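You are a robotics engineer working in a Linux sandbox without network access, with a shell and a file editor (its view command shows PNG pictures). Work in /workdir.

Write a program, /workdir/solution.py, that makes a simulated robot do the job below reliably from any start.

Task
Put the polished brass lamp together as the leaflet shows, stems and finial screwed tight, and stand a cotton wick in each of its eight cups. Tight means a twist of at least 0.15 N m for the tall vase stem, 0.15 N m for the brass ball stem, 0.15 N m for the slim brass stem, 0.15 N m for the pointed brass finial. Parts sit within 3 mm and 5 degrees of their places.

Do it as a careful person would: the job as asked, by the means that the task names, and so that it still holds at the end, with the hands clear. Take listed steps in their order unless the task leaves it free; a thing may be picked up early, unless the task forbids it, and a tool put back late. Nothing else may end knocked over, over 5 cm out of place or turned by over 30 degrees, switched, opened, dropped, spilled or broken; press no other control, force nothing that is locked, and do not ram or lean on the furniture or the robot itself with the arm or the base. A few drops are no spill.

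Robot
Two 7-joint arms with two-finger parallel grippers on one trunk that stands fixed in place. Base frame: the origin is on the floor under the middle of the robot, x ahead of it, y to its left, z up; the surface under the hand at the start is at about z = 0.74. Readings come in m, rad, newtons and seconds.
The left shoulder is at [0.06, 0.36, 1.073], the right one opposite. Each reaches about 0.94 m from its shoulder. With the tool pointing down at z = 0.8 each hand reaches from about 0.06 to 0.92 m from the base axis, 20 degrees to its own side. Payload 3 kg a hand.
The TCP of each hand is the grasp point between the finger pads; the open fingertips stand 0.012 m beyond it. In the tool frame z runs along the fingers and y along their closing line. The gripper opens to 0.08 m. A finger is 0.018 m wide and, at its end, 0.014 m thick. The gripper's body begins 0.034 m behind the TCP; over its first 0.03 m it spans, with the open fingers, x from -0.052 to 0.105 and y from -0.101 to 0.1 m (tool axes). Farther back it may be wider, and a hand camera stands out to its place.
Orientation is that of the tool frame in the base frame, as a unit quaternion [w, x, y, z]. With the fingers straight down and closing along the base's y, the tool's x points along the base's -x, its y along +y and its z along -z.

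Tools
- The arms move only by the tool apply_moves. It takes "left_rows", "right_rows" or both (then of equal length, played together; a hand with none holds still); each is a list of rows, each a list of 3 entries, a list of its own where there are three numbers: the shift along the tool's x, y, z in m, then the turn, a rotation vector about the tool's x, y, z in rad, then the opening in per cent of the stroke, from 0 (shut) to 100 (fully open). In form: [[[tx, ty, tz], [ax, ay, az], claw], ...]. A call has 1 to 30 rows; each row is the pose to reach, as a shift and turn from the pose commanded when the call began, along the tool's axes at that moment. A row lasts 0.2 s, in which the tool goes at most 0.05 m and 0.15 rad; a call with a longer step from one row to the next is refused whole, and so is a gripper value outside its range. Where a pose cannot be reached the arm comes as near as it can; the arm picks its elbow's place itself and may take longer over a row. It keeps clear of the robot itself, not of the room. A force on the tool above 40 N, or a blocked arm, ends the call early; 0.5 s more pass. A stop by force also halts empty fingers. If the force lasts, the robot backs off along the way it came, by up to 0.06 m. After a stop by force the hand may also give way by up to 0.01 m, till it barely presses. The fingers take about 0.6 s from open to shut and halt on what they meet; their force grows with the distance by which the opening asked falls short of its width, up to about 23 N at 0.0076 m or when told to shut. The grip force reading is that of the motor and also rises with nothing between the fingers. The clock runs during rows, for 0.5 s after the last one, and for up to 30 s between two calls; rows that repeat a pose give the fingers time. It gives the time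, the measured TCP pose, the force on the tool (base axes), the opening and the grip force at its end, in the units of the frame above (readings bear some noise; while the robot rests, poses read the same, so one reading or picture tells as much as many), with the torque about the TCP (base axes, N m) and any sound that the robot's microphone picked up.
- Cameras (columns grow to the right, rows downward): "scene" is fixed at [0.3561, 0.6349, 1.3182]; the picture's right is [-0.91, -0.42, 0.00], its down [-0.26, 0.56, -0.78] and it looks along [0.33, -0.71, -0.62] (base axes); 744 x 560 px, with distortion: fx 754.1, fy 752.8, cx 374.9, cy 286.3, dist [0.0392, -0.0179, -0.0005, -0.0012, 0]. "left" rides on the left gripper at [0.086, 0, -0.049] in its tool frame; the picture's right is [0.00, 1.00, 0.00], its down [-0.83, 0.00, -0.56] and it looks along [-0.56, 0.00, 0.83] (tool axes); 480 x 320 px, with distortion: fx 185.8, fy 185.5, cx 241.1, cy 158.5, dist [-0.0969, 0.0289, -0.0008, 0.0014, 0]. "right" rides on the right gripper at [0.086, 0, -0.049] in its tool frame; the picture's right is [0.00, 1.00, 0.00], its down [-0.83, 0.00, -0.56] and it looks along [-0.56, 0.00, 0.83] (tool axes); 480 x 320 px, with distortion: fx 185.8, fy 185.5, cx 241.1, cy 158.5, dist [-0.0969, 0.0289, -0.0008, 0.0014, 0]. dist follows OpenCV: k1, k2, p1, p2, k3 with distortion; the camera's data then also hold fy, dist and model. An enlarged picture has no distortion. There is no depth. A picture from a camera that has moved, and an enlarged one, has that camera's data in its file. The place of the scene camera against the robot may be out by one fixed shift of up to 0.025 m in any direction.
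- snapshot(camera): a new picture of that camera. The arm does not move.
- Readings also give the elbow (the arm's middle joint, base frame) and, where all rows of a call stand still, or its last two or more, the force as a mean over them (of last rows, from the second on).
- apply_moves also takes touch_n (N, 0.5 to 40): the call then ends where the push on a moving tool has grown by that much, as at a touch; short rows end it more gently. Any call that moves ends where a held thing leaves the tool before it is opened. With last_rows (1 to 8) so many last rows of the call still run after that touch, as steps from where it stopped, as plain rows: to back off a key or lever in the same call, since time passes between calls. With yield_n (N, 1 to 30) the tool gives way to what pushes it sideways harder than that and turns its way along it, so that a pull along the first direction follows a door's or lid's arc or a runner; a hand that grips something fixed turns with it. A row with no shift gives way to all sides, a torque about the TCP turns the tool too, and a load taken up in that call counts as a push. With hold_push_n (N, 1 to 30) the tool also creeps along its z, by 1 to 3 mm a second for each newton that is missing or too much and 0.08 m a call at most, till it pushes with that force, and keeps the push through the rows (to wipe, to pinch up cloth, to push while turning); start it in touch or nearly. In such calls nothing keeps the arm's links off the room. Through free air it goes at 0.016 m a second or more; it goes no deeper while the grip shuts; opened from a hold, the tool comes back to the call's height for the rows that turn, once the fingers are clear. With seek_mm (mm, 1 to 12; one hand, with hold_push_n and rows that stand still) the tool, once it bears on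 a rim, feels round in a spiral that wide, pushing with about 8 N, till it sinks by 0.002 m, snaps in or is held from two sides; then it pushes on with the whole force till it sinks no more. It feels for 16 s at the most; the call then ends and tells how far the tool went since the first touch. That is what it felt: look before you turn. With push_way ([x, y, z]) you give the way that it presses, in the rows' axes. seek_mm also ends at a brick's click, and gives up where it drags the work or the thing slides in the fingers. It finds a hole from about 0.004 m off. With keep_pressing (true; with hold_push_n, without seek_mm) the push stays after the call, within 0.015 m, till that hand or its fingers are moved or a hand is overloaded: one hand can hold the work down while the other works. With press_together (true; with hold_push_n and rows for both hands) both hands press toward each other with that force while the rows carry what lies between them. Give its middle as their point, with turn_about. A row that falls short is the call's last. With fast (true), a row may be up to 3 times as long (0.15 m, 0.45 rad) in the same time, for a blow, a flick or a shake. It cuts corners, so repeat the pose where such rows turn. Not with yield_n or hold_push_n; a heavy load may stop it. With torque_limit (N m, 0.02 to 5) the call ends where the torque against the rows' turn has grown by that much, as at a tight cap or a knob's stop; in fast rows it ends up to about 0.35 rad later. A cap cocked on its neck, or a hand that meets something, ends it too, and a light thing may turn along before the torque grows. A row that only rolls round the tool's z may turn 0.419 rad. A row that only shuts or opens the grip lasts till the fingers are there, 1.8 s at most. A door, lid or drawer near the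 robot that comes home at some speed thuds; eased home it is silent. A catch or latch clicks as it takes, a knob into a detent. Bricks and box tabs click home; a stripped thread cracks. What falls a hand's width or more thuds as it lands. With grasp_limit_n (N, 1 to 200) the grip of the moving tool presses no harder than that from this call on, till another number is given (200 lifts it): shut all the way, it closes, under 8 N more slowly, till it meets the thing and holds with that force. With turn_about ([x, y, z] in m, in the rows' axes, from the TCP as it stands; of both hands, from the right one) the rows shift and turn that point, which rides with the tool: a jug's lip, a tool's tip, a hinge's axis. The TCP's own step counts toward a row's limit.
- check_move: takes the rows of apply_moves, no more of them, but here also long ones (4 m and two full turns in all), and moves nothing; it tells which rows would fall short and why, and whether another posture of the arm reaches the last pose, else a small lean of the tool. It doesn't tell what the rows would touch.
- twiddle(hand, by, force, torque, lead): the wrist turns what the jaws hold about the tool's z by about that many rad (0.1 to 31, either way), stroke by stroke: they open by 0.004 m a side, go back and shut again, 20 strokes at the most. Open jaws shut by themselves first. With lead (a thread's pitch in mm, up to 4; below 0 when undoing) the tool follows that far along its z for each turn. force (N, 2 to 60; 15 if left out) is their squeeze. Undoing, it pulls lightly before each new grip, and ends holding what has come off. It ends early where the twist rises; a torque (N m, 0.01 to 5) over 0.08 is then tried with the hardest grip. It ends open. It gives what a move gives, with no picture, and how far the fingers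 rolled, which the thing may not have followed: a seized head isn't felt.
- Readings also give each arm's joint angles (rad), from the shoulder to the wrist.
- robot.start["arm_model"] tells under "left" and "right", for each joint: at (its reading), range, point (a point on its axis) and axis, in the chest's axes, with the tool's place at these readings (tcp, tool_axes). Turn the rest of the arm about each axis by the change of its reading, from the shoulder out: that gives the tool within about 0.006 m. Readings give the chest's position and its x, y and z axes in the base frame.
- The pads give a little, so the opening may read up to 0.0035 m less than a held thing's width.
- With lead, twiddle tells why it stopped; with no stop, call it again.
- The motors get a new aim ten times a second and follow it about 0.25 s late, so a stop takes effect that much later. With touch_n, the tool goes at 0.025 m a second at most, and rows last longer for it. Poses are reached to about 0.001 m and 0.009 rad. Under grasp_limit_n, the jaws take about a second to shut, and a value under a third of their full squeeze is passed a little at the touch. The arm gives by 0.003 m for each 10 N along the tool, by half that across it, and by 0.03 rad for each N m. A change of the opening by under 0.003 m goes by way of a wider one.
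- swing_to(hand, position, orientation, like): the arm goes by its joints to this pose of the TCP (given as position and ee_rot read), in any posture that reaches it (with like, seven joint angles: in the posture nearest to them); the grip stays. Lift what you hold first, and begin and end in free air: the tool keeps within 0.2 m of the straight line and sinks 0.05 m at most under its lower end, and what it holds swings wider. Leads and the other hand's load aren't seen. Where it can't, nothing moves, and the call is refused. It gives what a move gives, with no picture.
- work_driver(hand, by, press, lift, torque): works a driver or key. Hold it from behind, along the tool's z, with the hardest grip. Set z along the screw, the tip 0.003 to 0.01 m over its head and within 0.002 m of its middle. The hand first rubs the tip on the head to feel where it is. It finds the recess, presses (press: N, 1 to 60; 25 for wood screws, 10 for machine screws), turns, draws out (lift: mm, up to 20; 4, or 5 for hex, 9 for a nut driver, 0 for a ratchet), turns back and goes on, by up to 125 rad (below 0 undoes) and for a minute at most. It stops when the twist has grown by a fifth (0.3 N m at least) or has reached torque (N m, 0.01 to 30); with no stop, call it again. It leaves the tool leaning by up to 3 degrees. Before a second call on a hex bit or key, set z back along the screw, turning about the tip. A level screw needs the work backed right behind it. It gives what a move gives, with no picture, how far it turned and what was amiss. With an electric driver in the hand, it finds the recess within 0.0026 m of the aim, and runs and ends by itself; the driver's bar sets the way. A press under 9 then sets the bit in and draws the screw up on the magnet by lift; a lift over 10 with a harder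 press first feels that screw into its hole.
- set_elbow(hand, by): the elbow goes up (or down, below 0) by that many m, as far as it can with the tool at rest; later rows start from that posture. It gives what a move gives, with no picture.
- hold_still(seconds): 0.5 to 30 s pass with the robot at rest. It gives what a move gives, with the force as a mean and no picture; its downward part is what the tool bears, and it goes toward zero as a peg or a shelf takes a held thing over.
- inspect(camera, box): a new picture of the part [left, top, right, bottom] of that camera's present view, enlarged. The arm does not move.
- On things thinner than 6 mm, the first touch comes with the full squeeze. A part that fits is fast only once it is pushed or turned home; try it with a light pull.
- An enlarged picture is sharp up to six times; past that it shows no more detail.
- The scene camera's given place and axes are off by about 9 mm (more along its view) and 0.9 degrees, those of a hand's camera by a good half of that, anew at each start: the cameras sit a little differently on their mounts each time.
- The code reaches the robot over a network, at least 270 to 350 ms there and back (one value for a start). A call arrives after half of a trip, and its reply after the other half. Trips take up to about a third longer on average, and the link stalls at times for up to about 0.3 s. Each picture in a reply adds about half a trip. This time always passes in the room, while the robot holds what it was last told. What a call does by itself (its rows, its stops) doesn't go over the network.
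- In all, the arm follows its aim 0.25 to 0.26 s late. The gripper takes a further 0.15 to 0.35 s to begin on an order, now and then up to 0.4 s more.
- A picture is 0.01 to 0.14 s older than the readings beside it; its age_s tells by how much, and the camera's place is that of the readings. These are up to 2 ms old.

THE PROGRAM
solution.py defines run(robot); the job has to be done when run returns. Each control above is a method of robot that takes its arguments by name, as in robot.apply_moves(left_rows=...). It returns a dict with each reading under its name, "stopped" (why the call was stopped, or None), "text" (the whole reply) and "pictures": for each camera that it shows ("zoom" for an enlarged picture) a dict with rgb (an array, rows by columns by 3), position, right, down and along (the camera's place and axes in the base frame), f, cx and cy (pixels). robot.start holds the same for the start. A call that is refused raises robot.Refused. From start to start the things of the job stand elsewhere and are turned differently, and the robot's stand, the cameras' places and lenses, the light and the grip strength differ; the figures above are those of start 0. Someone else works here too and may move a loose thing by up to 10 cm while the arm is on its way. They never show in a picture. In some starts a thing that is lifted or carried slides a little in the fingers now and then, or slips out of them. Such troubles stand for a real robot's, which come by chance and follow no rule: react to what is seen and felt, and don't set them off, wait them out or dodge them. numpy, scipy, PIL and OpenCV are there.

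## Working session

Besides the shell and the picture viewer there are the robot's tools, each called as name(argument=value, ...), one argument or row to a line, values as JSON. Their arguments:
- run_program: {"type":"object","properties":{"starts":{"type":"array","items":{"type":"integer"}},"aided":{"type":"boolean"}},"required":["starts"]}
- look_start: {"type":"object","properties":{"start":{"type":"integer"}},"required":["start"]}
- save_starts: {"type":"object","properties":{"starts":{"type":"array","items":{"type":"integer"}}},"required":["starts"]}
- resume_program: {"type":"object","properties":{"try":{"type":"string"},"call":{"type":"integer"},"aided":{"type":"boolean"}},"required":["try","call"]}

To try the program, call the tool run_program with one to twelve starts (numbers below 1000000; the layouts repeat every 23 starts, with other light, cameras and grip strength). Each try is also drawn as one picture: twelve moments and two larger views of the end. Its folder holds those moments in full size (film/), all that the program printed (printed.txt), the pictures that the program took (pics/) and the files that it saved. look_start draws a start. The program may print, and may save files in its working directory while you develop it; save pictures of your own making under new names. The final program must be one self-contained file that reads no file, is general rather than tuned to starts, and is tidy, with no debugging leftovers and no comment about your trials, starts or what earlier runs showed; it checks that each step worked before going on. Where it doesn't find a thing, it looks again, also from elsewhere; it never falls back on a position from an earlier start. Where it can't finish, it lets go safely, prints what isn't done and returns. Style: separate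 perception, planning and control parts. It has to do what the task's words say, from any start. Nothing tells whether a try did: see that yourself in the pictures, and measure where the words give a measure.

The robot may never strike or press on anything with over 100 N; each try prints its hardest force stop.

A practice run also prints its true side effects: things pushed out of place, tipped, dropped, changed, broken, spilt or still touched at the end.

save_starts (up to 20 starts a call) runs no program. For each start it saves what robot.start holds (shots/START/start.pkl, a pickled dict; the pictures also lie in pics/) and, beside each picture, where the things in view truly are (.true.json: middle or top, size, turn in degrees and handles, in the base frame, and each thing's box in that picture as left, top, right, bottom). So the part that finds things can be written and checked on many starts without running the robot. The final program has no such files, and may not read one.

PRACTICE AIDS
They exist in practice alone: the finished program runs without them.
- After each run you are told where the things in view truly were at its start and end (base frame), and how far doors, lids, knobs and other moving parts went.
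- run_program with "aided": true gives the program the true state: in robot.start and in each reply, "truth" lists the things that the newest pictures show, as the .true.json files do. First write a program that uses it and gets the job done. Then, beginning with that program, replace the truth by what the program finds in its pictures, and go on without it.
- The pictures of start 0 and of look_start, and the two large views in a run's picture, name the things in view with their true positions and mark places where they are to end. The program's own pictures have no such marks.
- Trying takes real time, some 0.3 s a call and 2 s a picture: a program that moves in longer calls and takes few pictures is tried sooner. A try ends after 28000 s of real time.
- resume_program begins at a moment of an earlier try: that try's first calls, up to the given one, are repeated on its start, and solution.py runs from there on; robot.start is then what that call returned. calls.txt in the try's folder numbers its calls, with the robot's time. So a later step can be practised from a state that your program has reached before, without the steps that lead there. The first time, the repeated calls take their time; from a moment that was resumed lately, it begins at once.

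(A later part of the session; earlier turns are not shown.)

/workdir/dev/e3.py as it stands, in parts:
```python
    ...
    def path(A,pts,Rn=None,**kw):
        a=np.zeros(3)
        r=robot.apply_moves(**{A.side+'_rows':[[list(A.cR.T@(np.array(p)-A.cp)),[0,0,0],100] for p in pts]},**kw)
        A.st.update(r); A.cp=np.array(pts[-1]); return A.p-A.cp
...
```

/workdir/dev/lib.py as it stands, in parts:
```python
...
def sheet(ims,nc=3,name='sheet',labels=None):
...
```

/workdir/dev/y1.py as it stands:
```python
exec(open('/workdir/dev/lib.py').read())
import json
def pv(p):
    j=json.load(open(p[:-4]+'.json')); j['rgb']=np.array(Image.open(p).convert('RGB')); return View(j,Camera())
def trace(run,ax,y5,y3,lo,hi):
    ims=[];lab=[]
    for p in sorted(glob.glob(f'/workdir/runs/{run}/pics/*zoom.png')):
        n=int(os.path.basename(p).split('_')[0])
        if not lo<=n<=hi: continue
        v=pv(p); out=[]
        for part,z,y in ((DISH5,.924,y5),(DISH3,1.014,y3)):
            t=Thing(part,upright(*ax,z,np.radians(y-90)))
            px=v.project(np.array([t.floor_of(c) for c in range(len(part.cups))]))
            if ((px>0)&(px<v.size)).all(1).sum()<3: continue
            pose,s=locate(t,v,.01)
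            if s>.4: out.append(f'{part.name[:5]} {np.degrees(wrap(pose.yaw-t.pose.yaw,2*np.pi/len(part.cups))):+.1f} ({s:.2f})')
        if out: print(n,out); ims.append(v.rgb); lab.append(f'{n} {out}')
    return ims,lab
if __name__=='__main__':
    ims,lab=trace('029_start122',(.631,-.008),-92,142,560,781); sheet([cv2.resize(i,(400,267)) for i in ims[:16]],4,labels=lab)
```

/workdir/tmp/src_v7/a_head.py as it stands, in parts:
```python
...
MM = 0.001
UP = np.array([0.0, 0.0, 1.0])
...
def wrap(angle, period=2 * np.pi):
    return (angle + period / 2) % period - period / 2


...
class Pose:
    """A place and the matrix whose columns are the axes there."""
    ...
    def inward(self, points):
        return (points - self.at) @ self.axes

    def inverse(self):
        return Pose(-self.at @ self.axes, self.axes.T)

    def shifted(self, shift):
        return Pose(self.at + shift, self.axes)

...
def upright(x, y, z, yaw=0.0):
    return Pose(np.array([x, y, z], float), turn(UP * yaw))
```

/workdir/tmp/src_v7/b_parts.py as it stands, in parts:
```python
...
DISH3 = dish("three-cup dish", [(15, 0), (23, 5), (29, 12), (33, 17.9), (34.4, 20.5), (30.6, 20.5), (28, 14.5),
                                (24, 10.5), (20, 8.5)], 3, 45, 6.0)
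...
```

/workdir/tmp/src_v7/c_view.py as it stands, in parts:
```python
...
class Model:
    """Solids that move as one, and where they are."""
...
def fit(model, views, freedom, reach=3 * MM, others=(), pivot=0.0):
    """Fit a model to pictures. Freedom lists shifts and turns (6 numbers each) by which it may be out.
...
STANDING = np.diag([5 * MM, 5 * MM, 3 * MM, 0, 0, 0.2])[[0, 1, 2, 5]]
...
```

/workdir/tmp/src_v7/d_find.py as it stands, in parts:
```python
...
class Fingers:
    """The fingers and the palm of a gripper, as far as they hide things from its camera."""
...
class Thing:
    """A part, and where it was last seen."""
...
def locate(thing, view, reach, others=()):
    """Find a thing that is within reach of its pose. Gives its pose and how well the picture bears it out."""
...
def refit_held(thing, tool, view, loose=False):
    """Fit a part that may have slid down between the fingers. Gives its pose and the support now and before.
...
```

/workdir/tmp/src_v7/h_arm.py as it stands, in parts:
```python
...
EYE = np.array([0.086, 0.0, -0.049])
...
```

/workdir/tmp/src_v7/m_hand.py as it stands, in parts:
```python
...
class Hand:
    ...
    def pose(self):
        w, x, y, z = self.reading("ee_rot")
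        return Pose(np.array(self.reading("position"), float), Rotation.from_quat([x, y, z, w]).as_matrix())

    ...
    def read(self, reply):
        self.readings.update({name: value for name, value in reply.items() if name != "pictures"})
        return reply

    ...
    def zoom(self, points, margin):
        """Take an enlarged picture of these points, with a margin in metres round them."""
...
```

```bash
cd /workdir; sed -n 505,600p runs/032_start121/calls.txt | tr '\n' ';'; echo; ls runs/032_start121/pics | grep png | awk -F_ '$1>500 && $1<620' | tr '\n' ' '; cat dev/lib.py | head -50; grep -n "def locate" -A32 src/d_find.py; grep -n "def refit_held" -A28 src/*.py; grep -n "^def fit" -A45 src/*.py
```

```text
505 1325.9 s apply_moves;506 1330.0 s apply_moves;507 1331.8 s apply_moves;508 1333.3 s apply_moves;509 1336.1 s apply_moves;510 1336.4 s inspect;511 1338.9 s apply_moves;512 1339.3 s inspect;513 1344.4 s apply_moves;514 1344.8 s inspect;515 1348.1 s apply_moves;516 1349.5 s apply_moves;517 1349.9 s inspect;518 1352.3 s apply_moves;519 1355.2 s apply_moves;520 1357.2 s apply_moves;521 1357.5 s inspect;522 1358.1 s inspect;523 1360.5 s apply_moves;524 1360.9 s inspect;525 1363.5 s apply_moves;526 1366.5 s apply_moves;527 1371.4 s apply_moves;528 1372.8 s apply_moves;529 1375.7 s apply_moves;530 1376.0 s inspect;531 1380.7 s apply_moves;532 1381.0 s inspect;533 1385.8 s apply_moves;534 1386.2 s inspect;535 1389.3 s apply_moves;536 1391.2 s apply_moves;537 1391.5 s inspect;538 1393.9 s apply_moves;539 1396.8 s apply_moves;540 1402.2 s apply_moves;541 1402.6 s inspect;542 1403.1 s inspect;543 1405.5 s apply_moves;544 1405.8 s inspect;545 1408.3 s apply_moves;546 1410.9 s apply_moves;547 1412.9 s apply_moves;548 1413.2 s inspect;549 1415.3 s apply_moves;550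 1418.5 s apply_moves;551 1420.1 s apply_moves;552 1421.5 s apply_moves;553 1423.8 s apply_moves;554 1424.1 s inspect;555 1426.4 s apply_moves;556 1431.4 s apply_moves;557 1487.2 s twiddle;558 1488.3 s apply_moves;559 1552.8 s twiddle;560 1553.8 s apply_moves;561 1594.8 s twiddle;562 1595.9 s apply_moves;563 1610.3 s twiddle;564 1611.8 s apply_moves;565 1614.3 s apply_moves;566 1614.6 s inspect;567 1619.7 s apply_moves;568 1623.9 s apply_moves;569 1625.2 s set_elbow;570 1628.6 s apply_moves;571 1629.0 s inspect;572 1631.9 s apply_moves;573 1632.2 s inspect;574 1636.3 s apply_moves;575 1640.0 s apply_moves;576 1640.3 s inspect;577 1645.1 s apply_moves;578 1645.5 s inspect;579 1648.3 s apply_moves;580 1650.6 s apply_moves;581 1650.9 s inspect;582 1653.3 s apply_moves;583 1656.1 s apply_moves;584 1663.2 s apply_moves;585 1663.6 s inspect;586 1664.1 s inspect;587 1666.6 s apply_moves;588 1666.9 s inspect;589 1667.4 s inspect;590 1670.1 s apply_moves;591 1672.1 s apply_moves;592 1673.3 s apply_moves;593 1675.8 s apply_moves;594 1676.1 s inspect;595 1682.1 s apply_moves;596 1685.4 s apply_moves;597 1685.7 s inspect;598 1690.5 s apply_moves;599 1690.9 s inspect;600 1694.0 s apply_moves;
503_zoom.png 505_zoom.png 510_zoom.png 512_zoom.png 514_zoom.png 520_zoom.png 522_zoom.png 525_zoom.png 529_zoom.png 531_zoom.png 532_zoom.png 534_zoom.png 540_zoom.png 542_zoom.png 544_zoom.png 547_zoom.png 552_zoom.png 554_zoom.png 555_zoom.png 557_zoom.png 564_zoom.png 566_zoom.png 568_zoom.png 571_zoom.png 575_zoom.png 576_zoom.png 578_zoom.png 584_zoom.png 586_zoom.png 589_zoom.png 592_zoom.png 596_zoom.png 597_zoom.png 599_zoom.png 603_zoom.png 609_zoom.png import sys,pickle,glob,os
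for f in sorted(glob.glob('/workdir/src/*.py')): exec(compile(open(f).read(),f,'exec'))
from PIL import Image,ImageDraw
np.set_printoptions(precision=4,suppress=True,linewidth=160)
BYNAME={'brass lamp foot':FOOT,'brass bell collar':COLLAR,'flat brass ring':RING,'five-cup oil dish':DISH5,'three-cup oil dish':DISH3,'cotton wick':WICK,'tall vase stem':VASE,'brass ball stem':BALL,'slim brass stem':SLIM,'pointed brass finial':FINIAL}
def tpose(t): return upright(t['centre'][0],t['centre'][1],t['foot_top_z'][0],np.radians(t['yaw']))
def overlay(view,models,k=1,col=(0,255,255)):
    im=cv2.resize(view.rgb,None,fx=k,fy=k,interpolation=cv2.INTER_CUBIC) if k!=1 else view.rgb.copy()
    for m in models:
        p,n,l=m.edges(view,[o for o in models if o is not m]); px=(view.project(m.pose.outward(p))+.5)*k-.5
        for q,li in zip(px,l): cv2.circle(im,tuple(np.round(q*8).astype(int)),6,col if li else (255,0,255),-1,cv2.LINE_AA,3)
    return im
def sheet(ims,nc=3,name='sheet',labels=None):
    h=max(i.shape[0] for i in ims); w=max(i.shape[1] for i in ims)
    S=Image.new('RGB',(w*nc,h*((len(ims)+nc-1)//nc)))
    for k,i in enumerate(ims):
        if i.ndim==2: i=np.dstack([np.clip(i*255,0,255).astype(np.uint8)]*3)
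        a=Image.fromarray(i)
        if labels: ImageDraw.Draw(a).text((3,3),str(labels[k]),fill=(0,255,0))
        S.paste(a,(k%nc*w,k//nc*h))
    S.save(f'/workdir/tmp/{name}.png')
def load9(s):
    S=pickle.load(open(f'/workdir/runs/009_start{s}/shots.pkl','rb'))
    cams={c:Camera() for c in SIDES}
    for x in S[1:]:
        st=x["st"];c=x["cam"];q=st[c+"_ee_rot"]
        x["view"]=View(x["pic"],cams[c],[Fingers(Pose(np.array(st[c+"_position"]),Rotation.from_quat(q[1:]+q[:1]).as_matrix()),0.08,0.006)])
    for c in SIDES:
        px=np.concatenate([x['pic']['rgb'][:150,100:380].reshape(-1,3) for x in S[1:] if x['cam']==c and x['tag']=='survey']).astype(float)
        px=px[(px.sum(1)>90)&(px.sum(1)<400)]
        g=np.median(px/px.mean(1,keepdims=True),0); cams[c].grey=g.astype(np.float32)
    return S[0]['truth'],S[1:],cams
def records(run):
    d=(glob.glob(f"/workdir/runs/{run}") or sorted(glob.glob(f"/workdir/runs/{run}*")))[-1]; f=open(d+'/rec.pkl','rb'); out=[]
    while True:
        try: out.append(pickle.load(f))
        except (EOFError,pickle.UnpicklingError): return out
def unpack(r):
    if isinstance(r,dict) and r.get('pictures'): r=dict(r,pictures={k:dict(p,rgb=cv2.imdecode(p['rgb'],1)) for k,p in r['pictures'].items()})
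    return r
def rviews(run,cams=None):
    cams=cams or {c:Camera() for c in SIDES}; rd={}; out=[]
    for n,(name,kw,r,tag) in enumerate(records(run)):
        if isinstance(r,str): continue
        rd.update({k:v for k,v in r.items() if k!='pictures'})
        if name in('snapshot','inspect') and kw['camera']!='scene':
            c=kw['camera']; q=rd[c+'_ee_rot']; tool=Pose(np.array(rd[c+'_position']),Rotation.from_quat(q[1:]+q[:1]).as_matrix())
            v=View(list(unpack(r)['pictures'].values())[0],cams[c],[Fingers(tool,rd[c+'_grip_width']+.002)])
            v.tag,v.n,v.side,v.tool,v.truth=tag,n,c,tool,r.get('truth'); out.append(v)
    return out,cams
239:def locate(thing, view, reach, others=()):
240-    """Find a thing that is within reach of its pose. Gives its pose and how well the picture bears it out."""
241-    part = thing.part
242-    starts = [thing.pose, thing.pose.shifted(slide_edges(thing.model, view, reach, others))]
243-    if part is not WICK:
244-        turned = postures(part, thing.pose.at, False)
245-        if thing.fallen:
246-            turned = [nudged(thing.pose, np.r_[0, 0, 0, UP * yaw], part.balance) for yaw in np.arange(-3, 4) * 0.1]
247-        starts.append(best_match(part, turned, [view], reach)[1])
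248-    rocking = [np.r_[0, 0, 0, 0.15 * np.cross(UP, thing.pose.axes[:, 2])]] * int(thing.fallen)
249-    results = []
250-    for start in starts:
251-        pose, support = fit(Model(part.solids, start), [view], [*SLIDING, *rocking], 2.5 * MM, others, part.balance)
252-        results.append((pose, support, min(1.0, looks_right(Model(part.solids, pose), part, view, others) / 0.6)))
253-    pose, support, colour = max(results, key=lambda result: result[1] * result[2])
254-    if part.cups:
255-        pose, support = fit_rims(Model(part.solids, pose), view, 4 * MM, np.arange(-12, 13) * 0.013, others)
256-    return pose, support * colour
257-
258-
259-def enough(part):
260-    """The least support by which a part counts as seen. A dish's model lacks the spouts, and a wick's is very plain."""
261-    return 0.38 if part.cups else 0.5 if part is WICK else 0.45
262-
263-
264-def triangulate(thing, views, others=()):
265-    """Fit a thing to pictures from several places, with its height free, and its tilt too if it has fallen."""
266-    ray = thing.middle - views[-1].pose.at
267-    tilts = (0.0, -0.2, 0.2) if thing.fallen else (0.0,)
268-    results = []
269-    for rise, tilt in itertools.product((0.0, -4 * MM, 4 * MM), tilts):
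270-        step = np.r_[ray * rise / ray[2], unit(np.cross(UP, thing.pose.axes[:, 2])) * tilt]
271-        start = Model(thing.part.solids, nudged(thing.pose, step, thing.part.balance))
src/d_find.py:305:def refit_held(thing, tool, view, loose=False):
src/d_find.py-306-    """Fit a part that may have slid down between the fingers. Gives its pose and the support now and before.
src/d_find.py-307-
src/d_find.py-308-    A brass part may also have swung, and a loose hold, on a wick's thin end, may let it lean any way.
src/d_find.py-309-    """
src/d_find.py-310-    x, y, _ = tool.axes.T
src/d_find.py-311-    down, still = unit(y * y[2] - UP), np.zeros(3)
src/d_find.py-312-    pivot = np.clip(thing.pose.inward(tool.at)[2], 0, thing.part.height)
src/d_find.py-313-    good = 0.8 if thing.part is WICK else 0.5
src/d_find.py-314-
src/d_find.py-315-    def search(turns, freedom):
src/d_find.py-316-        best = thing.pose, 0.0
src/d_find.py-317-        for rotation, slide in itertools.product(turns, (0, 4 * MM, 8 * MM, 0.014)):
src/d_find.py-318-            if best[1] < good:
src/d_find.py-319-                start = Model(thing.part.solids, nudged(thing.pose, np.r_[down * slide, rotation], pivot))
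src/d_find.py-320-                best = max(best, fit(start, [view], freedom, 2.5 * MM, pivot=pivot), key=lambda result: result[1])
src/d_find.py-321-        return best
src/d_find.py-322-
src/d_find.py-323-    sliding = [[*down * 2 * MM, *still], [*y * 0.3 * MM, *still]]
src/d_find.py-324-    pose, support = search([still], sliding)
src/d_find.py-325-    if support < good and (loose or thing.part is not WICK):
src/d_find.py-326-        swings, leans = (0, -0.15, 0.15, -0.3, 0.3, -0.45, 0.45), (0, -0.3, 0.3) if loose else (0,)
src/d_find.py-327-        swinging = [[*np.cross(y, down) * MM, *still], [*still, *y * 0.08], [*still, *x * (0.1 if loose else 0.01)]]
src/d_find.py-328-        swung = search([y * swing + x * lean for swing in swings for lean in leans], sliding + swinging)
src/d_find.py-329-        if swung[1] > max(support + 0.1, 0.75 if loose else 0.6):
src/d_find.py-330-            pose, support = swung
src/d_find.py-331-    return pose, support, Trace(view, thing.model, MM).support(thing.pose)
src/d_find.py-332-
src/d_find.py-333-
src/c_view.py:227:def fit(model, views, freedom, reach=3 * MM, others=(), pivot=0.0):
src/c_view.py-228-    """Fit a model to pictures. Freedom lists shifts and turns (6 numbers each) by which it may be out.
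src/c_view.py-229-
src/c_view.py-230-    Gives the pose and the share of the model's limb that the pictures bear out.
src/c_view.py-231-    """
src/c_view.py-232-    freedom = np.array(freedom, float)
src/c_view.py-233-    pose, traces = model.pose, []
src/c_view.py-234-    for width in np.geomspace(max(reach, 0.8 * MM), 0.8 * MM, 5):
src/c_view.py-235-        traces = [Trace(view, Model(model.solids, pose), width, others) for view in views]
src/c_view.py-236-        traces = [trace for trace in traces if len(trace.points) > 8]
src/c_view.py-237-        if not traces:
src/c_view.py-238-            return model.pose, 0.0
src/c_view.py-239-        weights = np.concatenate([trace.clear * np.where(trace.limb, 1, 0.5) for trace in traces])
src/c_view.py-240-        widths = np.concatenate([np.full(len(trace.points), 0.4 * trace.reach / trace.scale) for trace in traces])
src/c_view.py-241-
src/c_view.py-242-        def misses(values, pose=pose, traces=traces):
src/c_view.py-243-            moved = nudged(pose, values @ freedom, pivot)
src/c_view.py-244-            return np.concatenate([trace.misses(moved) for trace in traces])
src/c_view.py-245-
src/c_view.py-246-        pose = nudged(pose, solve(misses, weights, widths, np.ones(len(freedom))) @ freedom, pivot)
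src/c_view.py-247-    return pose, float(np.mean([trace.support(pose) for trace in traces]))
src/c_view.py-248-
src/c_view.py-249-
src/c_view.py-250-SLIDING = np.diag([5 * MM, 5 * MM, 0, 0, 0, 0.2])[[0, 1, 5]]
src/c_view.py-251-STANDING = np.diag([5 * MM, 5 * MM, 3 * MM, 0, 0, 0.2])[[0, 1, 2, 5]]
src/c_view.py-252-TUMBLING = np.diag([5 * MM, 5 * MM, 4 * MM, 0.2, 0.2, 0.2])
--
src/d_find.py:218:def fit_rims(model, view, reach, turns, others=()):
src/d_find.py-219-    """Fit a dish. A rim's two edges are easily taken for each other, so all small shifts are tried in these turns."""
src/d_find.py-220-    points, normals, _ = model.edges(view, others)
src/d_find.py-221-    if len(points) < 10:
src/d_find.py-222-        return model.pose, 0.0
src/d_find.py-223-    every = 1 + len(points) // 200
src/d_find.py-224-    steps = np.linspace(-reach, reach, 1 + 2 * round(reach / (0.6 * MM)))
src/d_find.py-225-    shifts = np.array([(x, y, 0) for x in steps for y in steps])
src/d_find.py-226-    shrink = min(1.0, 1 / (0.45 * MM * view.scale(model.pose.outward(points.mean(0)))))
src/d_find.py-227-    slopes = slopes_of(cv2.resize(view.features, None, fx=shrink, fy=shrink, interpolation=cv2.INTER_AREA))
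src/d_find.py-228-    options = []
src/d_find.py-229-    for angle in turns:
src/d_find.py-230-        pose = nudged(model.pose, np.r_[0, 0, 0, UP * angle])
src/d_find.py-231-        pixels = (view.project(pose.outward(points[::every]) + shifts[:, None]) + 0.5) * shrink - 0.5
src/d_find.py-232-        found = sample(slopes.reshape(*slopes.shape[:2], 4), pixels).reshape(len(shifts), -1, 2, 2)
src/d_find.py-233-        scores = squareness(found, normals[::every], 0.01).sum(1)
src/d_find.py-234-        options.append((scores.max(), pose.shifted(shifts[scores.argmax()])))
src/d_find.py-235-    start = Model(model.solids, max(options, key=lambda option: option[0])[1])
src/d_find.py-236-    return fit(start, [view], SLIDING if len(turns) > 1 else SLIDING[:2] * 0.3, 1.2 * MM, others)
src/d_find.py-237-
src/d_find.py-238-
src/d_find.py-239-def locate(thing, view, reach, others=()):
src/d_find.py-240-    """Find a thing that is within reach of its pose. Gives its pose and how well the picture bears it out."""
src/d_find.py-241-    part = thing.part
src/d_find.py-242-    starts = [thing.pose, thing.pose.shifted(slide_edges(thing.model, view, reach, others))]
src/d_find.py-243-    if part is not WICK:
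src/d_find.py-244-        turned = postures(part, thing.pose.at, False)
src/d_find.py-245-        if thing.fallen:
src/d_find.py-246-            turned = [nudged(thing.pose, np.r_[0, 0, 0, UP * yaw], part.balance) for yaw in np.arange(-3, 4) * 0.1]
src/d_find.py-247-        starts.append(best_match(part, turned, [view], reach)[1])
src/d_find.py-248-    rocking = [np.r_[0, 0, 0, 0.15 * np.cross(UP, thing.pose.axes[:, 2])]] * int(thing.fallen)
src/d_find.py-249-    results = []
src/d_find.py-250-    for start in starts:
src/d_find.py-251-        pose, support = fit(Model(part.solids, start), [view], [*SLIDING, *rocking], 2.5 * MM, others, part.balance)
src/d_find.py-252-        results.append((pose, support, min(1.0, looks_right(Model(part.solids, pose), part, view, others) / 0.6)))
src/d_find.py-253-    pose, support, colour = max(results, key=lambda result: result[1] * result[2])
src/d_find.py-254-    if part.cups:
src/d_find.py-255-        pose, support = fit_rims(Model(part.solids, pose), view, 4 * MM, np.arange(-12, 13) * 0.013, others)
src/d_find.py-256-    return pose, support * colour
src/d_find.py-257-
src/d_find.py-258-
src/d_find.py-259-def enough(part):
src/d_find.py-260-    """The least support by which a part counts as seen. A dish's model lacks the spouts, and a wick's is very plain."""
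src/d_find.py-261-    return 0.38 if part.cups else 0.5 if part is WICK else 0.45
src/d_find.py-262-
src/d_find.py-263-
```

```bash
cd /workdir; grep -n "" runs/032_start121/calls.txt | sed -n 470,505p | cut -d: -f2 | tr '\n' ';'; echo; cat > dev/y3.py <<'EOF'
__name__='x'
exec(open('/workdir/dev/y1.py').read())
run=sys.argv[1]; lo,hi=int(sys.argv[2]),int(sys.argv[3])
ims=[];lab=[]
for p in sorted(glob.glob(f'/workdir/runs/{run}/pics/*zoom.png')):
    n=int(os.path.basename(p).split('_')[0])
    if not lo<=n<=hi: continue
    v=pv(p)
    tool_yaw=np.degrees(np.arctan2(v.pose.axes[1,0],v.pose.axes[0,0]))
    print(n,v.pose.at,round(tool_yaw,2))
    ims.append(cv2.resize(v.rgb,(400,267))); lab.append(str(n))
sheet(ims,5,labels=lab)
EOF
python dev/y3.py 032_start121 478 557
```

```text
470 1259.4 s apply_moves;471 1260.8 s apply_moves;472 1261.2 s inspect;473 1263.6 s apply_moves;474 1266.4 s apply_moves;475 1272.9 s apply_moves;476 1273.2 s inspect;477 1275.3 s apply_moves;478 1275.6 s inspect;479 1276.1 s inspect;480 1278.6 s apply_moves;481 1279.0 s inspect;482 1281.5 s apply_moves;483 1284.3 s apply_moves;484 1289.2 s apply_moves;485 1290.4 s apply_moves;486 1293.2 s apply_moves;487 1293.5 s inspect;488 1296.0 s apply_moves;489 1296.3 s inspect;490 1301.5 s apply_moves;491 1301.8 s inspect;492 1305.4 s apply_moves;493 1306.6 s apply_moves;494 1306.9 s inspect;495 1309.3 s apply_moves;496 1312.2 s apply_moves;497 1314.2 s apply_moves;498 1314.5 s inspect;499 1316.7 s apply_moves;500 1317.0 s inspect;501 1317.5 s inspect;502 1320.0 s apply_moves;503 1320.3 s inspect;504 1322.9 s apply_moves;505 1325.9 s apply_moves;
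480 [0.5415 0.0166 1.118 ] 59.62
494 [ 0.6998 -0.0535  1.1212] -107.68
499 [ 0.3947 -0.1573  1.0449] 119.66
503 [ 0.6877 -0.0041  1.1645] -119.98
505 [0.618  0.0165 1.1648] -120.03
510 [ 0.5768 -0.0177  1.1644] -60.32
512 [ 0.6222 -0.0757  1.165 ] -60.33
514 [ 0.691  -0.0489  1.1648] -59.82
520 [0.3009 0.3093 0.9312] 83.27
522 [0.3011 0.3092 0.8566] 83.25
525 [0.3022 0.3092 0.8218] 83.25
529 [0.5765 0.0088 1.1724] 45.91
531 [0.5755 0.0097 1.1759] 45.92
532 [0.5754 0.0098 1.176 ] 45.92
534 [0.5549 0.0314 1.1613] 45.9
540 [0.5546 0.0324 1.1768] 45.92
542 [0.5487 0.024  1.2054] 52.68
544 [0.549  0.0235 1.1321] 52.69
547 [0.548  0.0237 1.0951] 52.69
552 [0.5705 0.0027 1.174 ] 57.44
554 [0.5678 0.0042 1.1744] 57.43
555 [0.5678 0.0042 1.1744] 57.44
557 [0.5427 0.0196 1.1596] 57.43
```

View /workdir/tmp/sheet.png

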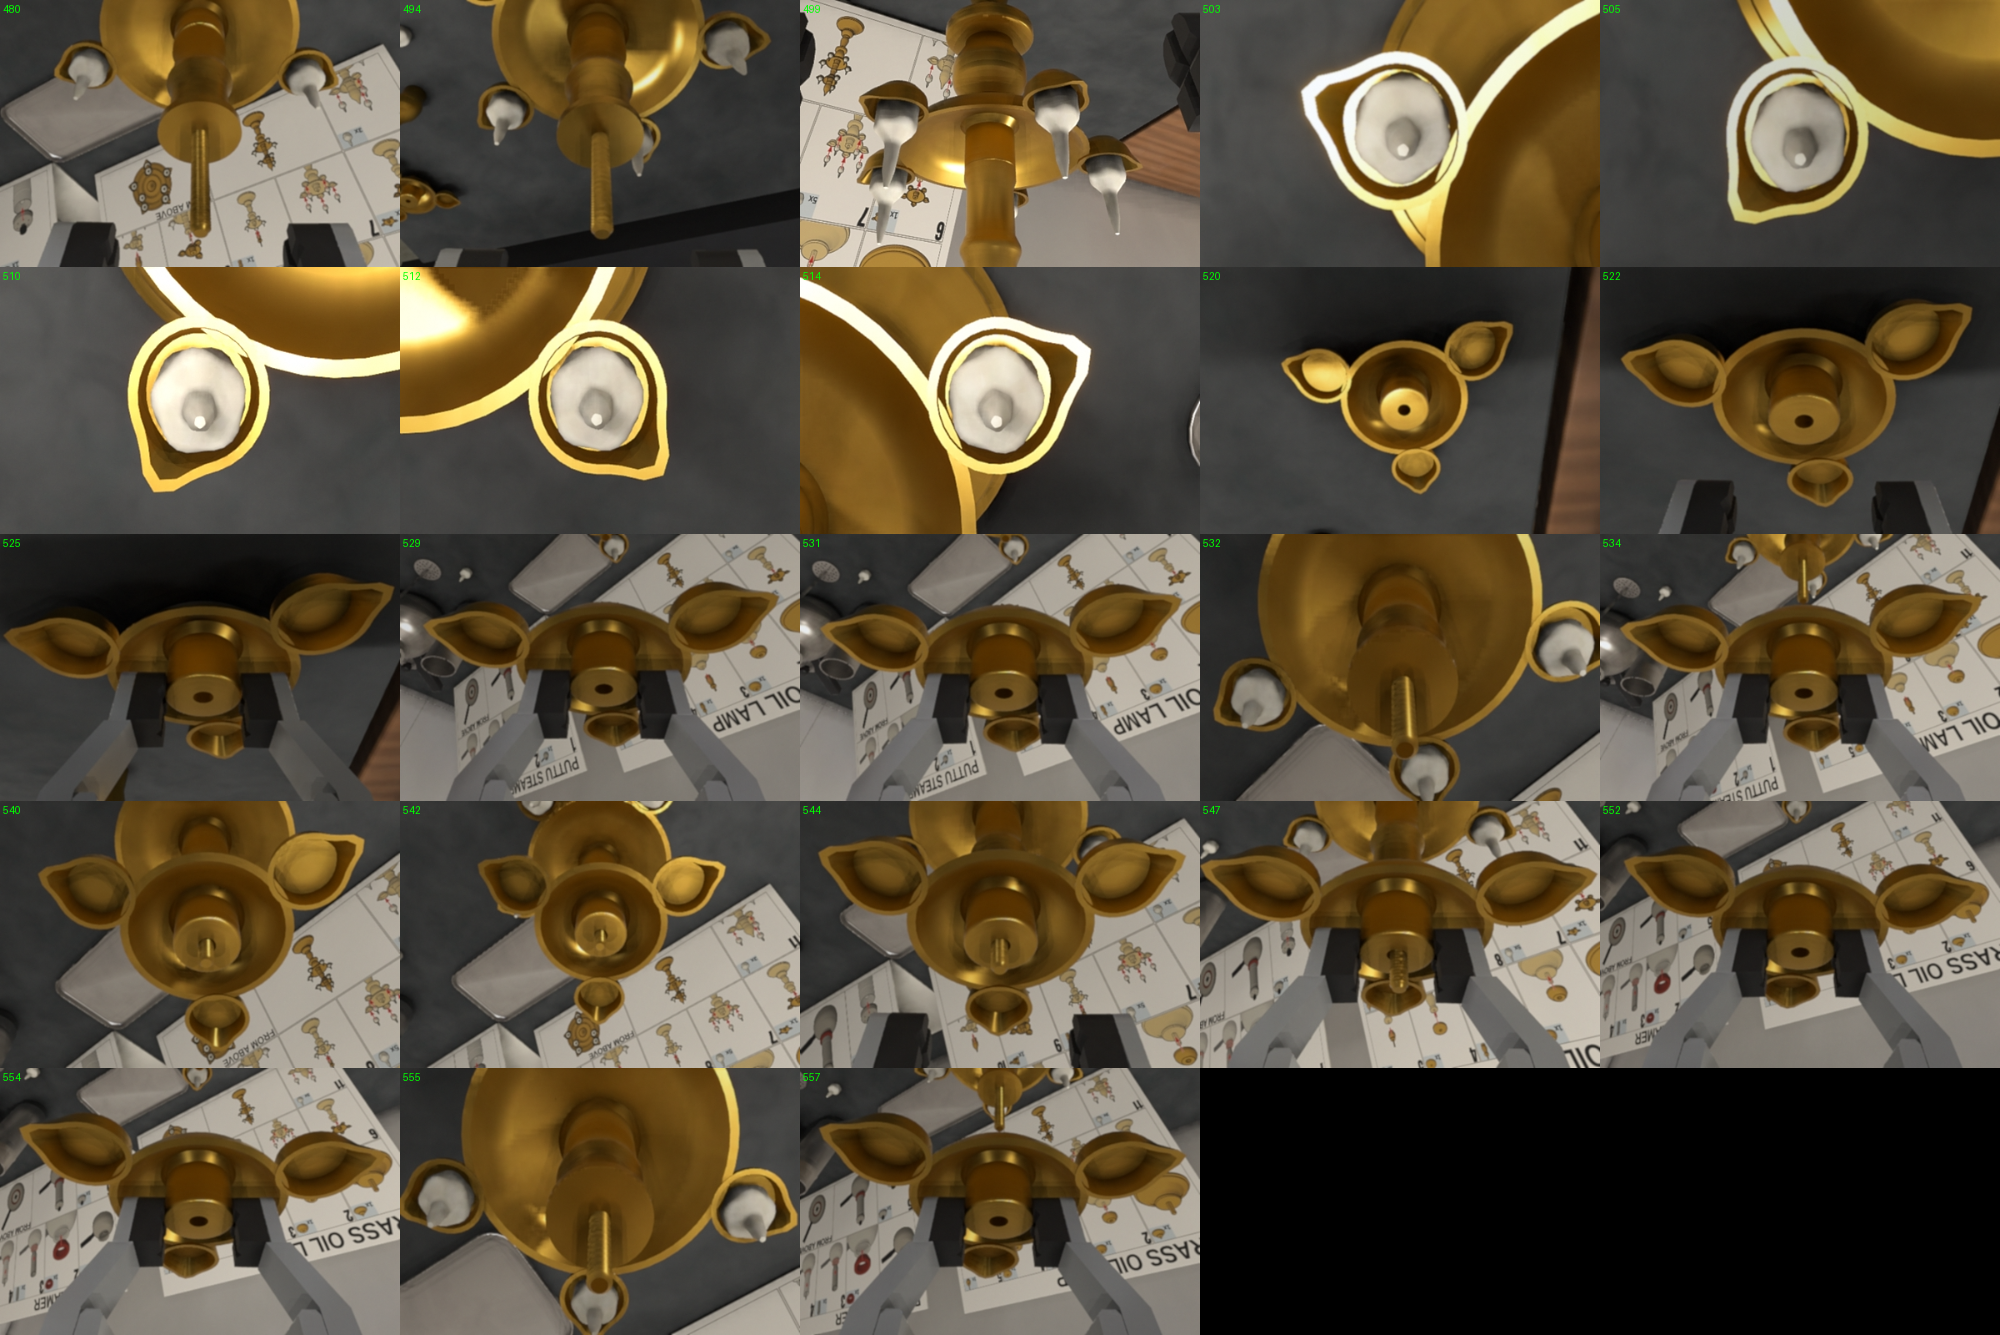

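```bash
cd /workdir; grep -n "EYE" src/*.py | head -5; grep -n "^DISH3\|^SLIM\|^DISH5\|^FINIAL\|^BALL\|^VASE" -A6 src/b_parts.py | head -70; sed -n 1,110p src/c_view.py; cat runs/032_start121/pics/525_zoom.json; sed -n 325,360p src/d_find.py
```

```text
src/h_arm.py:10:EYE = np.array([0.086, 0.0, -0.049])
src/j_plan.py:200:    sight_room = spot.space.sight_room(at + axes @ EYE + UP * 0.036, spot.pose.at + UP * 0.018) - spot.space.give
src/j_plan.py:459:                    eye = pose.outward(EYE)
src/j_plan.py:464:            if len(chosen) < count and all(np.linalg.norm(eye - other.outward(EYE)) > 0.12 for _, other in chosen):
158:VASE = Part("tall vase stem", (Solid(
159-    [(0, 0), (15.7, 0), (15.7, 4), (14.4, 7.1), (14.8, 10), (17.7, 19.1), (18.4, 23.9), (17.6, 29), (16.6, 35),
160-     (13.9, 46), (12, 54), (12.5, 56.5), (16, 58.5), (16.1, 65)] + stud(10, 65, 90)),),
161-    65 * MM, 62 * MM, 32 * MM, 32 * MM, 1.75, 3)
162-RING = Part("flat ring", (Solid(
163-    [(5.3, 0), (25, 0), (26.9, 1.8), (27.6, 5.2), (28, 9), (27.3, 11.2), (21, 13), (14, 14), (5.3, 14), (5.3, 0)]),),
164-    14 * MM, 14 * MM, 56 * MM)
165:BALL = Part("ball stem", (Solid(
166-    [(0, 0), (14.8, 0), (15, 3), (16.6, 5.9), (20.5, 11.9), (21.3, 15.9), (21.6, 20), (21.5, 24), (20.1, 28),
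167-     (16.4, 34), (14.6, 36.8), (16.1, 40)] + stud(8, 40, 79)),), 40 * MM, 47 * MM, 32 * MM, 22 * MM, 1.5, 3)
168:DISH5 = dish("five-cup dish", [(18, 0), (34, 5), (45, 12), (50, 17.7), (51.4, 20.5), (47.8, 20.5), (43, 14.5),
169-                               (35, 10.5), (25, 8.5)], 5, 62, 8.1)
170:SLIM = Part("slim stem", (Solid(
171-    [(0, 0), (12.7, 0), (12.7, 6), (11.4, 9), (11.2, 25.1), (12.8, 28.2), (13.6, 31), (13.1, 33.9), (11.2, 37),
172-     (11.4, 54), (12.5, 56.5), (14.8, 58.5), (15.2, 62)] + stud(6, 62, 101)),),
173-    62 * MM, 68 * MM, 30 * MM, 34 * MM, 1.25, 3)
174:DISH3 = dish("three-cup dish", [(15, 0), (23, 5), (29, 12), (33, 17.9), (34.4, 20.5), (30.6, 20.5), (28, 14.5),
175-                                (24, 10.5), (20, 8.5)], 3, 45, 6.0)
176:FINIAL = Part("finial", (Solid(
177-    [(0, 0), (12.8, 0), (12.3, 11), (13.9, 16.1), (15.3, 22), (14.8, 28), (13.3, 34.2), (7.8, 42.1), (4.5, 52),
178-     (1.5, 63.9), (0, 63.9)]),), 64 * MM, 32 * MM, 30 * MM, 22 * MM, 1.0, 6)
179-WICK = Part("cotton wick", (Solid(
180-    [(0, 0), (7.2, 0), (9.4, 4), (9.6, 8), (9.4, 12.7), (7, 16), (4.6, 18), (3.4, 20), (2.8, 28.1), (1.1, 35.2),
181-     (0, 35.2)]),), 0.0, 19.5 * MM, 18.5 * MM, 9.5 * MM)
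182-BRASS_PARTS = (FOOT, COLLAR, VASE, RING, BALL, DISH5, SLIM, DISH3, FINIAL)


# --------------------------------------------------------------------------
# Perception
# --------------------------------------------------------------------------


class Camera:
    """What is learnt of a hand camera: how it sits on its mount, and what looks grey to it."""

    def __init__(self):
        self.mount = Pose(np.zeros(3))
        self.grey = np.ones(3, np.float32)
        self.margin = 8 * MM

    def learn_grey(self, views):
        """Most of what is dim in pictures of the table is grey."""
        colours = np.concatenate([view.rgb[:view.size[1] // 2:4, ::4].reshape(-1, 3) for view in views]).astype(float)
        colours = colours[(colours.sum(1) > 90) & (colours.sum(1) < 400)]
        if len(colours):
            self.grey = np.median(colours / colours.mean(1, keepdims=True), axis=0).astype(np.float32)


class View:
    """One picture with its camera's geometry. Blockers tell which points the robot itself hides."""

    def __init__(self, picture, camera, blockers=()):
        self.camera = camera
        self.blockers = blockers
        self.rgb = picture["rgb"]
        self.size = np.array(self.rgb.shape[1::-1])
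        axes = np.array([picture["right"], picture["down"], picture["along"]], float).T
        self.stated = Pose(np.array(picture["position"], float), Rotation.from_matrix(axes).as_matrix())
        self.focal = np.array([picture["f"], picture.get("fy", picture["f"])], float)
        self.centre = np.array([picture["cx"], picture["cy"]], float)
        self.dist = np.array(picture.get("dist", np.zeros(5)), float)

    @property
    def pose(self):
        return self.stated @ self.camera.mount

    def pixels(self, local):
        """Project points given in the camera's own frame."""
        depth = np.maximum(local[..., 2], 1e-4)
        x, y = np.clip(local[..., 0] / depth, -3, 3), np.clip(local[..., 1] / depth, -3, 3)
        if self.dist.any():
            k1, k2, p1, p2, k3 = self.dist
            square = x * x + y * y
            gain = 1 + square * (k1 + square * (k2 + square * k3))
            x, y = (x * gain + 2 * p1 * x * y + p2 * (square + 2 * x * x),
                    y * gain + p1 * (square + 2 * y * y) + 2 * p2 * x * y)
        return np.stack([x, y], -1) * self.focal + self.centre

    def project(self, points):
        return self.pixels(self.pose.inward(points))

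    def rays(self, pixels):
        """The ways in which these pixels look, in the base frame."""
        matrix = np.array([[self.focal[0], 0, self.centre[0]], [0, self.focal[1], self.centre[1]], [0, 0, 1]])
        flat = cv2.undistortPointsIter(np.array(pixels, float).reshape(-1, 1, 2), matrix, self.dist, None, None,
                                       (cv2.TERM_CRITERIA_COUNT, 20, 0))[:, 0]
        return unit(np.c_[flat, np.ones(len(flat))] @ self.pose.axes.T).reshape(*np.shape(pixels)[:-1], 3)

    def onto_level(self, pixel, height):
        """The point at this height that the pixel shows."""
        ray = self.rays(pixel)
        return self.pose.at + ray * (height - self.pose.at[2]) / ray[2]

    def scale(self, point):
        """Pixels to the metre at this point."""
        return self.focal[0] / max(self.pose.inward(point)[2], 0.02)

    def shows(self, points, border=2):
        pixels = self.project(points)
        shown = ((pixels >= border) & (pixels < self.size - 1 - border)).all(-1)
        for blocker in self.blockers:
            shown &= ~blocker.hides(points, self.pose.at)
        return shown

    def colours(self, blur=0.0):
        balanced = self.rgb.astype(np.float32) / self.camera.grey
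        return cv2.GaussianBlur(balanced, (0, 0), blur) if blur else balanced

    @cached_property
    def brass(self):
        """How much each pixel looks like brass, from 0 to 1."""
        red, green, blue = np.moveaxis(self.colours(0.7), -1, 0)
        yellow = (green - blue) / (red + green + blue + 25)
        redness = (red - green) / (np.abs(red - blue) + 10)
        brass = np.clip((yellow - 0.07) / 0.07, 0, 1) * np.clip((0.56 - redness + (yellow - 0.12) * 2) / 0.1, 0, 1)
        glare = (self.rgb[..., 0] >= 250) & (self.rgb[..., 1] >= 235)
        labels, count = ndimage.label(glare)
        if count:
            grown = ndimage.grey_dilation(labels, size=(5, 5)) * ~glare
            warm = ndimage.sum_labels((red - blue) / (red + 20) - 0.22, grown, np.arange(1, count + 1))
            brass[np.r_[False, warm > 0][labels]] = 1
        return brass

    @cached_property
    def features(self):
        """Brightness and yellowness, scaled so that an edge counts alike in both."""
        red, green, blue = np.moveaxis(self.colours(0.8), -1, 0)
        total = red + green + blue
        return np.dstack([0.5 * np.log(total + 90), 2.5 * (green - blue) / (total + 45)])

    @cached_property
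    def slopes(self):
        return slopes_of(self.features).reshape(*self.size[::-1], 4)


{"position": [0.3022, 0.3092, 0.8218], "right": [0.1175, 0.993, -0.0011], "down": [0.8205, -0.0965, 0.5635], "along": [0.5594, -0.0671, -0.8261], "f": 330.7, "cx": 238.3, "cy": 41.8, "age_s": 0.092}    if support < good and (loose or thing.part is not WICK):
        swings, leans = (0, -0.15, 0.15, -0.3, 0.3, -0.45, 0.45), (0, -0.3, 0.3) if loose else (0,)
        swinging = [[*np.cross(y, down) * MM, *still], [*still, *y * 0.08], [*still, *x * (0.1 if loose else 0.01)]]
        swung = search([y * swing + x * lean for swing in swings for lean in leans], sliding + swinging)
        if swung[1] > max(support + 0.1, 0.75 if loose else 0.6):
            pose, support = swung
    return pose, support, Trace(view, thing.model, MM).support(thing.pose)


def pale_spots(dish, view, others):
    """Places in a dish where a picture shows a patch that is pale and not brass, the largest first."""
    inside = cv2.erode(dish.model.silhouette(view), np.ones((3, 3), np.uint8)) > Cover(view, others).mask
    paleness = view.colours(1).min(-1)
    pale = inside & (view.brass < 0.3) & (paleness > np.quantile(paleness[inside], 0.6) if inside.any() else False)
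    labels = ndimage.label(ndimage.binary_opening(pale, np.ones((3, 3))))[0]
    areas = np.bincount(labels.ravel())[1:] / view.scale(dish.pose.at) ** 2
    spots = []
    for label in np.argsort(-areas)[:3]:
        if areas[label] > (8 * MM) ** 2:
            pixel = np.argwhere(labels == label + 1).mean(0)[::-1]
            spots.append(view.onto_level(pixel, dish.pose.at[2] + 0.022) - UP * 0.01)
    return spots


def bright_table(views):
    """For each cell of the work area, the share of pictures in which it is much brighter than the table."""
    grid = area_grid(CELL, TABLE_Z)
    middle = grid[20:120, 60:220].reshape(-1, 3)
    images = []
    for view in views:
        grey = view.colours(1).mean(2)
        table = sample(grey, view.project(middle[view.shows(middle)]))
        images.append((grey > 1.8 * np.quantile(table if len(table) else grey, 0.35) + 10).astype(np.float32))
    return vote(views, images, grid)
```

```bash
cd /workdir; cat > dev/y4.py <<'EOF'
__name__='x'
exec(open('/workdir/dev/y1.py').read())
LENS=Pose(EYE,Rotation.from_matrix(np.array([[0,1,0],[-0.83,0,-0.56],[-0.56,0,0.83]]).T).as_matrix())
def inhand(run,n,part=DISH3,width=0.026):
    v=pv(f'/workdir/runs/{run}/pics/{n:03d}_zoom.png'); tool=v.stated@LENS.inverse()
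    v.blockers=[Fingers(tool,width+.002)]
    t=Thing(part,upright(*(tool.at-UP*part.grip_height),0))
    pose,s=locate(t,v,.004)
    p2,s2=fit(Model(part.solids,pose),[v],STANDING,1.5*MM)
    ty=np.arctan2(tool.axes[1,0],tool.axes[0,0])
    sec=2*np.pi/len(part.cups)
    return v,tool,pose,f'{n} tool {np.degrees(ty):.1f} z {tool.at[2]:.4f} in-hand yaw {np.degrees(wrap(pose.yaw-ty,sec)):+.1f} ({s:.2f}) {np.degrees(wrap(p2.yaw-ty,sec)):+.1f} ({s2:.2f}) world {np.degrees(wrap(p2.yaw,2*np.pi/15)):+.1f} {tool.inward(p2.at)*1000}'
if len(sys.argv)>2:
    for n in sys.argv[2:]: print(inhand(sys.argv[1],int(n))[-1])
EOF
python dev/y4.py 032_start121 525 529 531 534 547 552 554 557 571 575 576 578; grep -n "def dish" -A16 src/b_parts.py
```

```text
525 tool 173.3 z 0.7732 in-hand yaw -50.3 (0.56) -50.5 (0.90) world +2.8 [-1.6348  1.5583 31.9825]
529 tool 135.9 z 1.1235 in-hand yaw -15.8 (0.60) -15.8 (0.63) world +0.2 [-1.8466  1.3977 33.5762]
531 tool 135.9 z 1.1269 in-hand yaw -15.5 (0.58) -15.5 (0.61) world +0.4 [-1.8697  1.4345 33.5559]
534 tool 135.9 z 1.1124 in-hand yaw -15.2 (0.62) -15.2 (0.64) world +0.7 [-1.7303  1.4468 33.444 ]
547 tool 142.7 z 1.0465 in-hand yaw +57.9 (0.66) +57.9 (0.64) world +8.6 [-3.3774  2.1067 32.9799]
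552 tool 147.4 z 1.1250 in-hand yaw +53.4 (0.63) +54.0 (0.73) world +9.4 [-2.3002  1.6877 31.9855]
554 tool 147.4 z 1.1260 in-hand yaw +54.7 (0.63) +54.7 (0.78) world +10.1 [-2.4878  1.6439 32.0286]
557 tool 147.4 z 1.1112 in-hand yaw +55.3 (0.64) +55.3 (0.63) world +10.8 [-3.7819  2.8766 33.2835]
571 tool 141.1 z 1.0469 in-hand yaw +58.9 (0.63) +59.2 (0.65) world +8.3 [-3.3207  1.8985 32.9341]
575 tool 146.1 z 1.1254 in-hand yaw +59.7 (0.62) +59.9 (0.81) world -10.0 [-2.3559  1.4856 31.8324]
576 tool 146.1 z 1.1254 in-hand yaw +7.6 (0.00) +7.6 (0.00) world +9.7 [ 7.0271 -2.0517 33.081 ]
578 tool 146.1 z 1.1101 in-hand yaw -22.3 (0.47) -22.6 (0.57) world +3.5 [-2.2243  1.5199 31.8971]
138:def dish(name, bowl, count, ring, bore):
139-    """An oil dish: a hub in a bowl, with cups round its rim. The cups' spouts are left out."""
140-    hub = [(15.9, 8), (12.9, 11.4), (12.7, 28), (bore / 2, 28), (bore / 2, 0)]
141-    angles = np.arange(count) * 2 * np.pi / count
142-    places = [np.array([ring * np.cos(angle), ring * np.sin(angle), CUP_BASE]) * MM for angle in angles]
143-    solids = [Solid([(bore / 2, 0)] + bowl + hub)]
144-    solids += [Solid(CUP, place, (angle, 1.15)) for place, angle in zip(places, angles)]
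145-    floors = tuple(place + UP * CUP[-1][1] * MM for place in places)
146-    return Part(name, tuple(solids), 28 * MM, 33.5 * MM, 25.4 * MM, cups=floors)
147-
148-
149-SPOUT = 7.5 * MM
150-CUP_BASE = 12.4
151-CUP = [(0, 0), (9.1, 0), (12.9, 2.3), (15.1, 9.1), (12.6, 9.1), (11.3, 2.8), (0, 2.8)]
152-
153-FOOT = Part("lamp foot", (Solid(
154-    [(0, 0), (67.8, 0), (68, 4.4), (62.4, 5.7), (62.4, 10.9), (56.1, 15.1), (47, 22), (38, 28.5), (31, 34.5),
```

```bash
cd /workdir; cat > dev/y5.py <<'EOF'
import sys; A=sys.argv; sys.argv=A[:1]
exec(open('/workdir/dev/y4.py').read())
def track(run,ns,part=DISH3):
    v,tool,pose,_=inhand(run,ns[0],part)
    best=max((fit(Model(part.solids,pose.shifted(d*MM*(pose.at-v.pose.at)/(pose.at-v.pose.at)[2])),[v],STANDING,1.5*MM) for d in (-2,-1,0,1,2,3)),key=lambda r:r[1])
    held=tool.inverse()@best[0]; print(ns[0],best[1],held.at*1000)
    for n in ns[1:]:
        v=pv(f'/workdir/runs/{run}/pics/{n:03d}_zoom.png'); tool=v.stated@LENS.inverse(); v.blockers=[Fingers(tool,.028)]
        t=Thing(part,tool@held)
        p,s,b=refit_held(t,tool,v)
        p2,s2=fit(t.model,[v],STANDING*np.array([.1,.1,1,1])[:,None],2.5*MM)
        print(n,f'refit {s:.2f} before {b:.2f}',(p.at-t.pose.at)*1000,f'| free yaw {np.degrees(wrap(p2.yaw-t.pose.yaw)):+.1f} ({s2:.2f})',(p2.at-t.pose.at)*1000)
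if len(A)>2:
    for g in A[2:]: track(A[1],[int(x) for x in g.split(',')])
EOF
python dev/y5.py 032_start121 525,529,531,534 547,552,554,557 571,575,578
```

```text
525 0.9045743402445091 [-1.6354  1.5576 31.9825]
529 refit 0.63 before 0.36 [-0.0282 -0.0291 -1.454 ] | free yaw -0.0 (0.66) [ 0.2119 -0.2348 -1.6783]
531 refit 0.62 before 0.35 [-0.0175 -0.018  -1.4217] | free yaw -2.9 (0.77) [ 0.0209 -0.1126 -1.545 ]
534 refit 0.58 before 0.37 [ 0.0083  0.0085 -1.4092] | free yaw -3.0 (0.80) [-0.0029 -0.0486 -1.4694]
547 0.7664279349574958 [-1.955   1.563  31.4127]
552 refit 0.54 before 0.58 [ 0.0514  0.0805 -0.4338] | free yaw -1.5 (0.68) [ 0.47   -0.4083 -0.8254]
554 refit 0.55 before 0.60 [ 0.0406  0.0635 -0.3967] | free yaw -1.3 (0.62) [ 0.6944 -0.5071 -0.8682]
557 refit 0.66 before 0.61 [ 0.6523 -0.043  -0.7693] | free yaw -1.1 (0.65) [ 0.5143 -0.2437 -0.7431]
571 0.7927748736213235 [-2.2329  1.4798 31.8023]
575 refit 0.74 before 0.73 [-0.0334 -0.0497  0.042 ] | free yaw +0.1 (0.78) [ 0.2753 -0.2961 -0.2124]
578 refit 0.70 before 0.70 [-0.0187 -0.0278  0.0072] | free yaw +0.1 (0.76) [ 0.3101 -0.2733 -0.2353]
```

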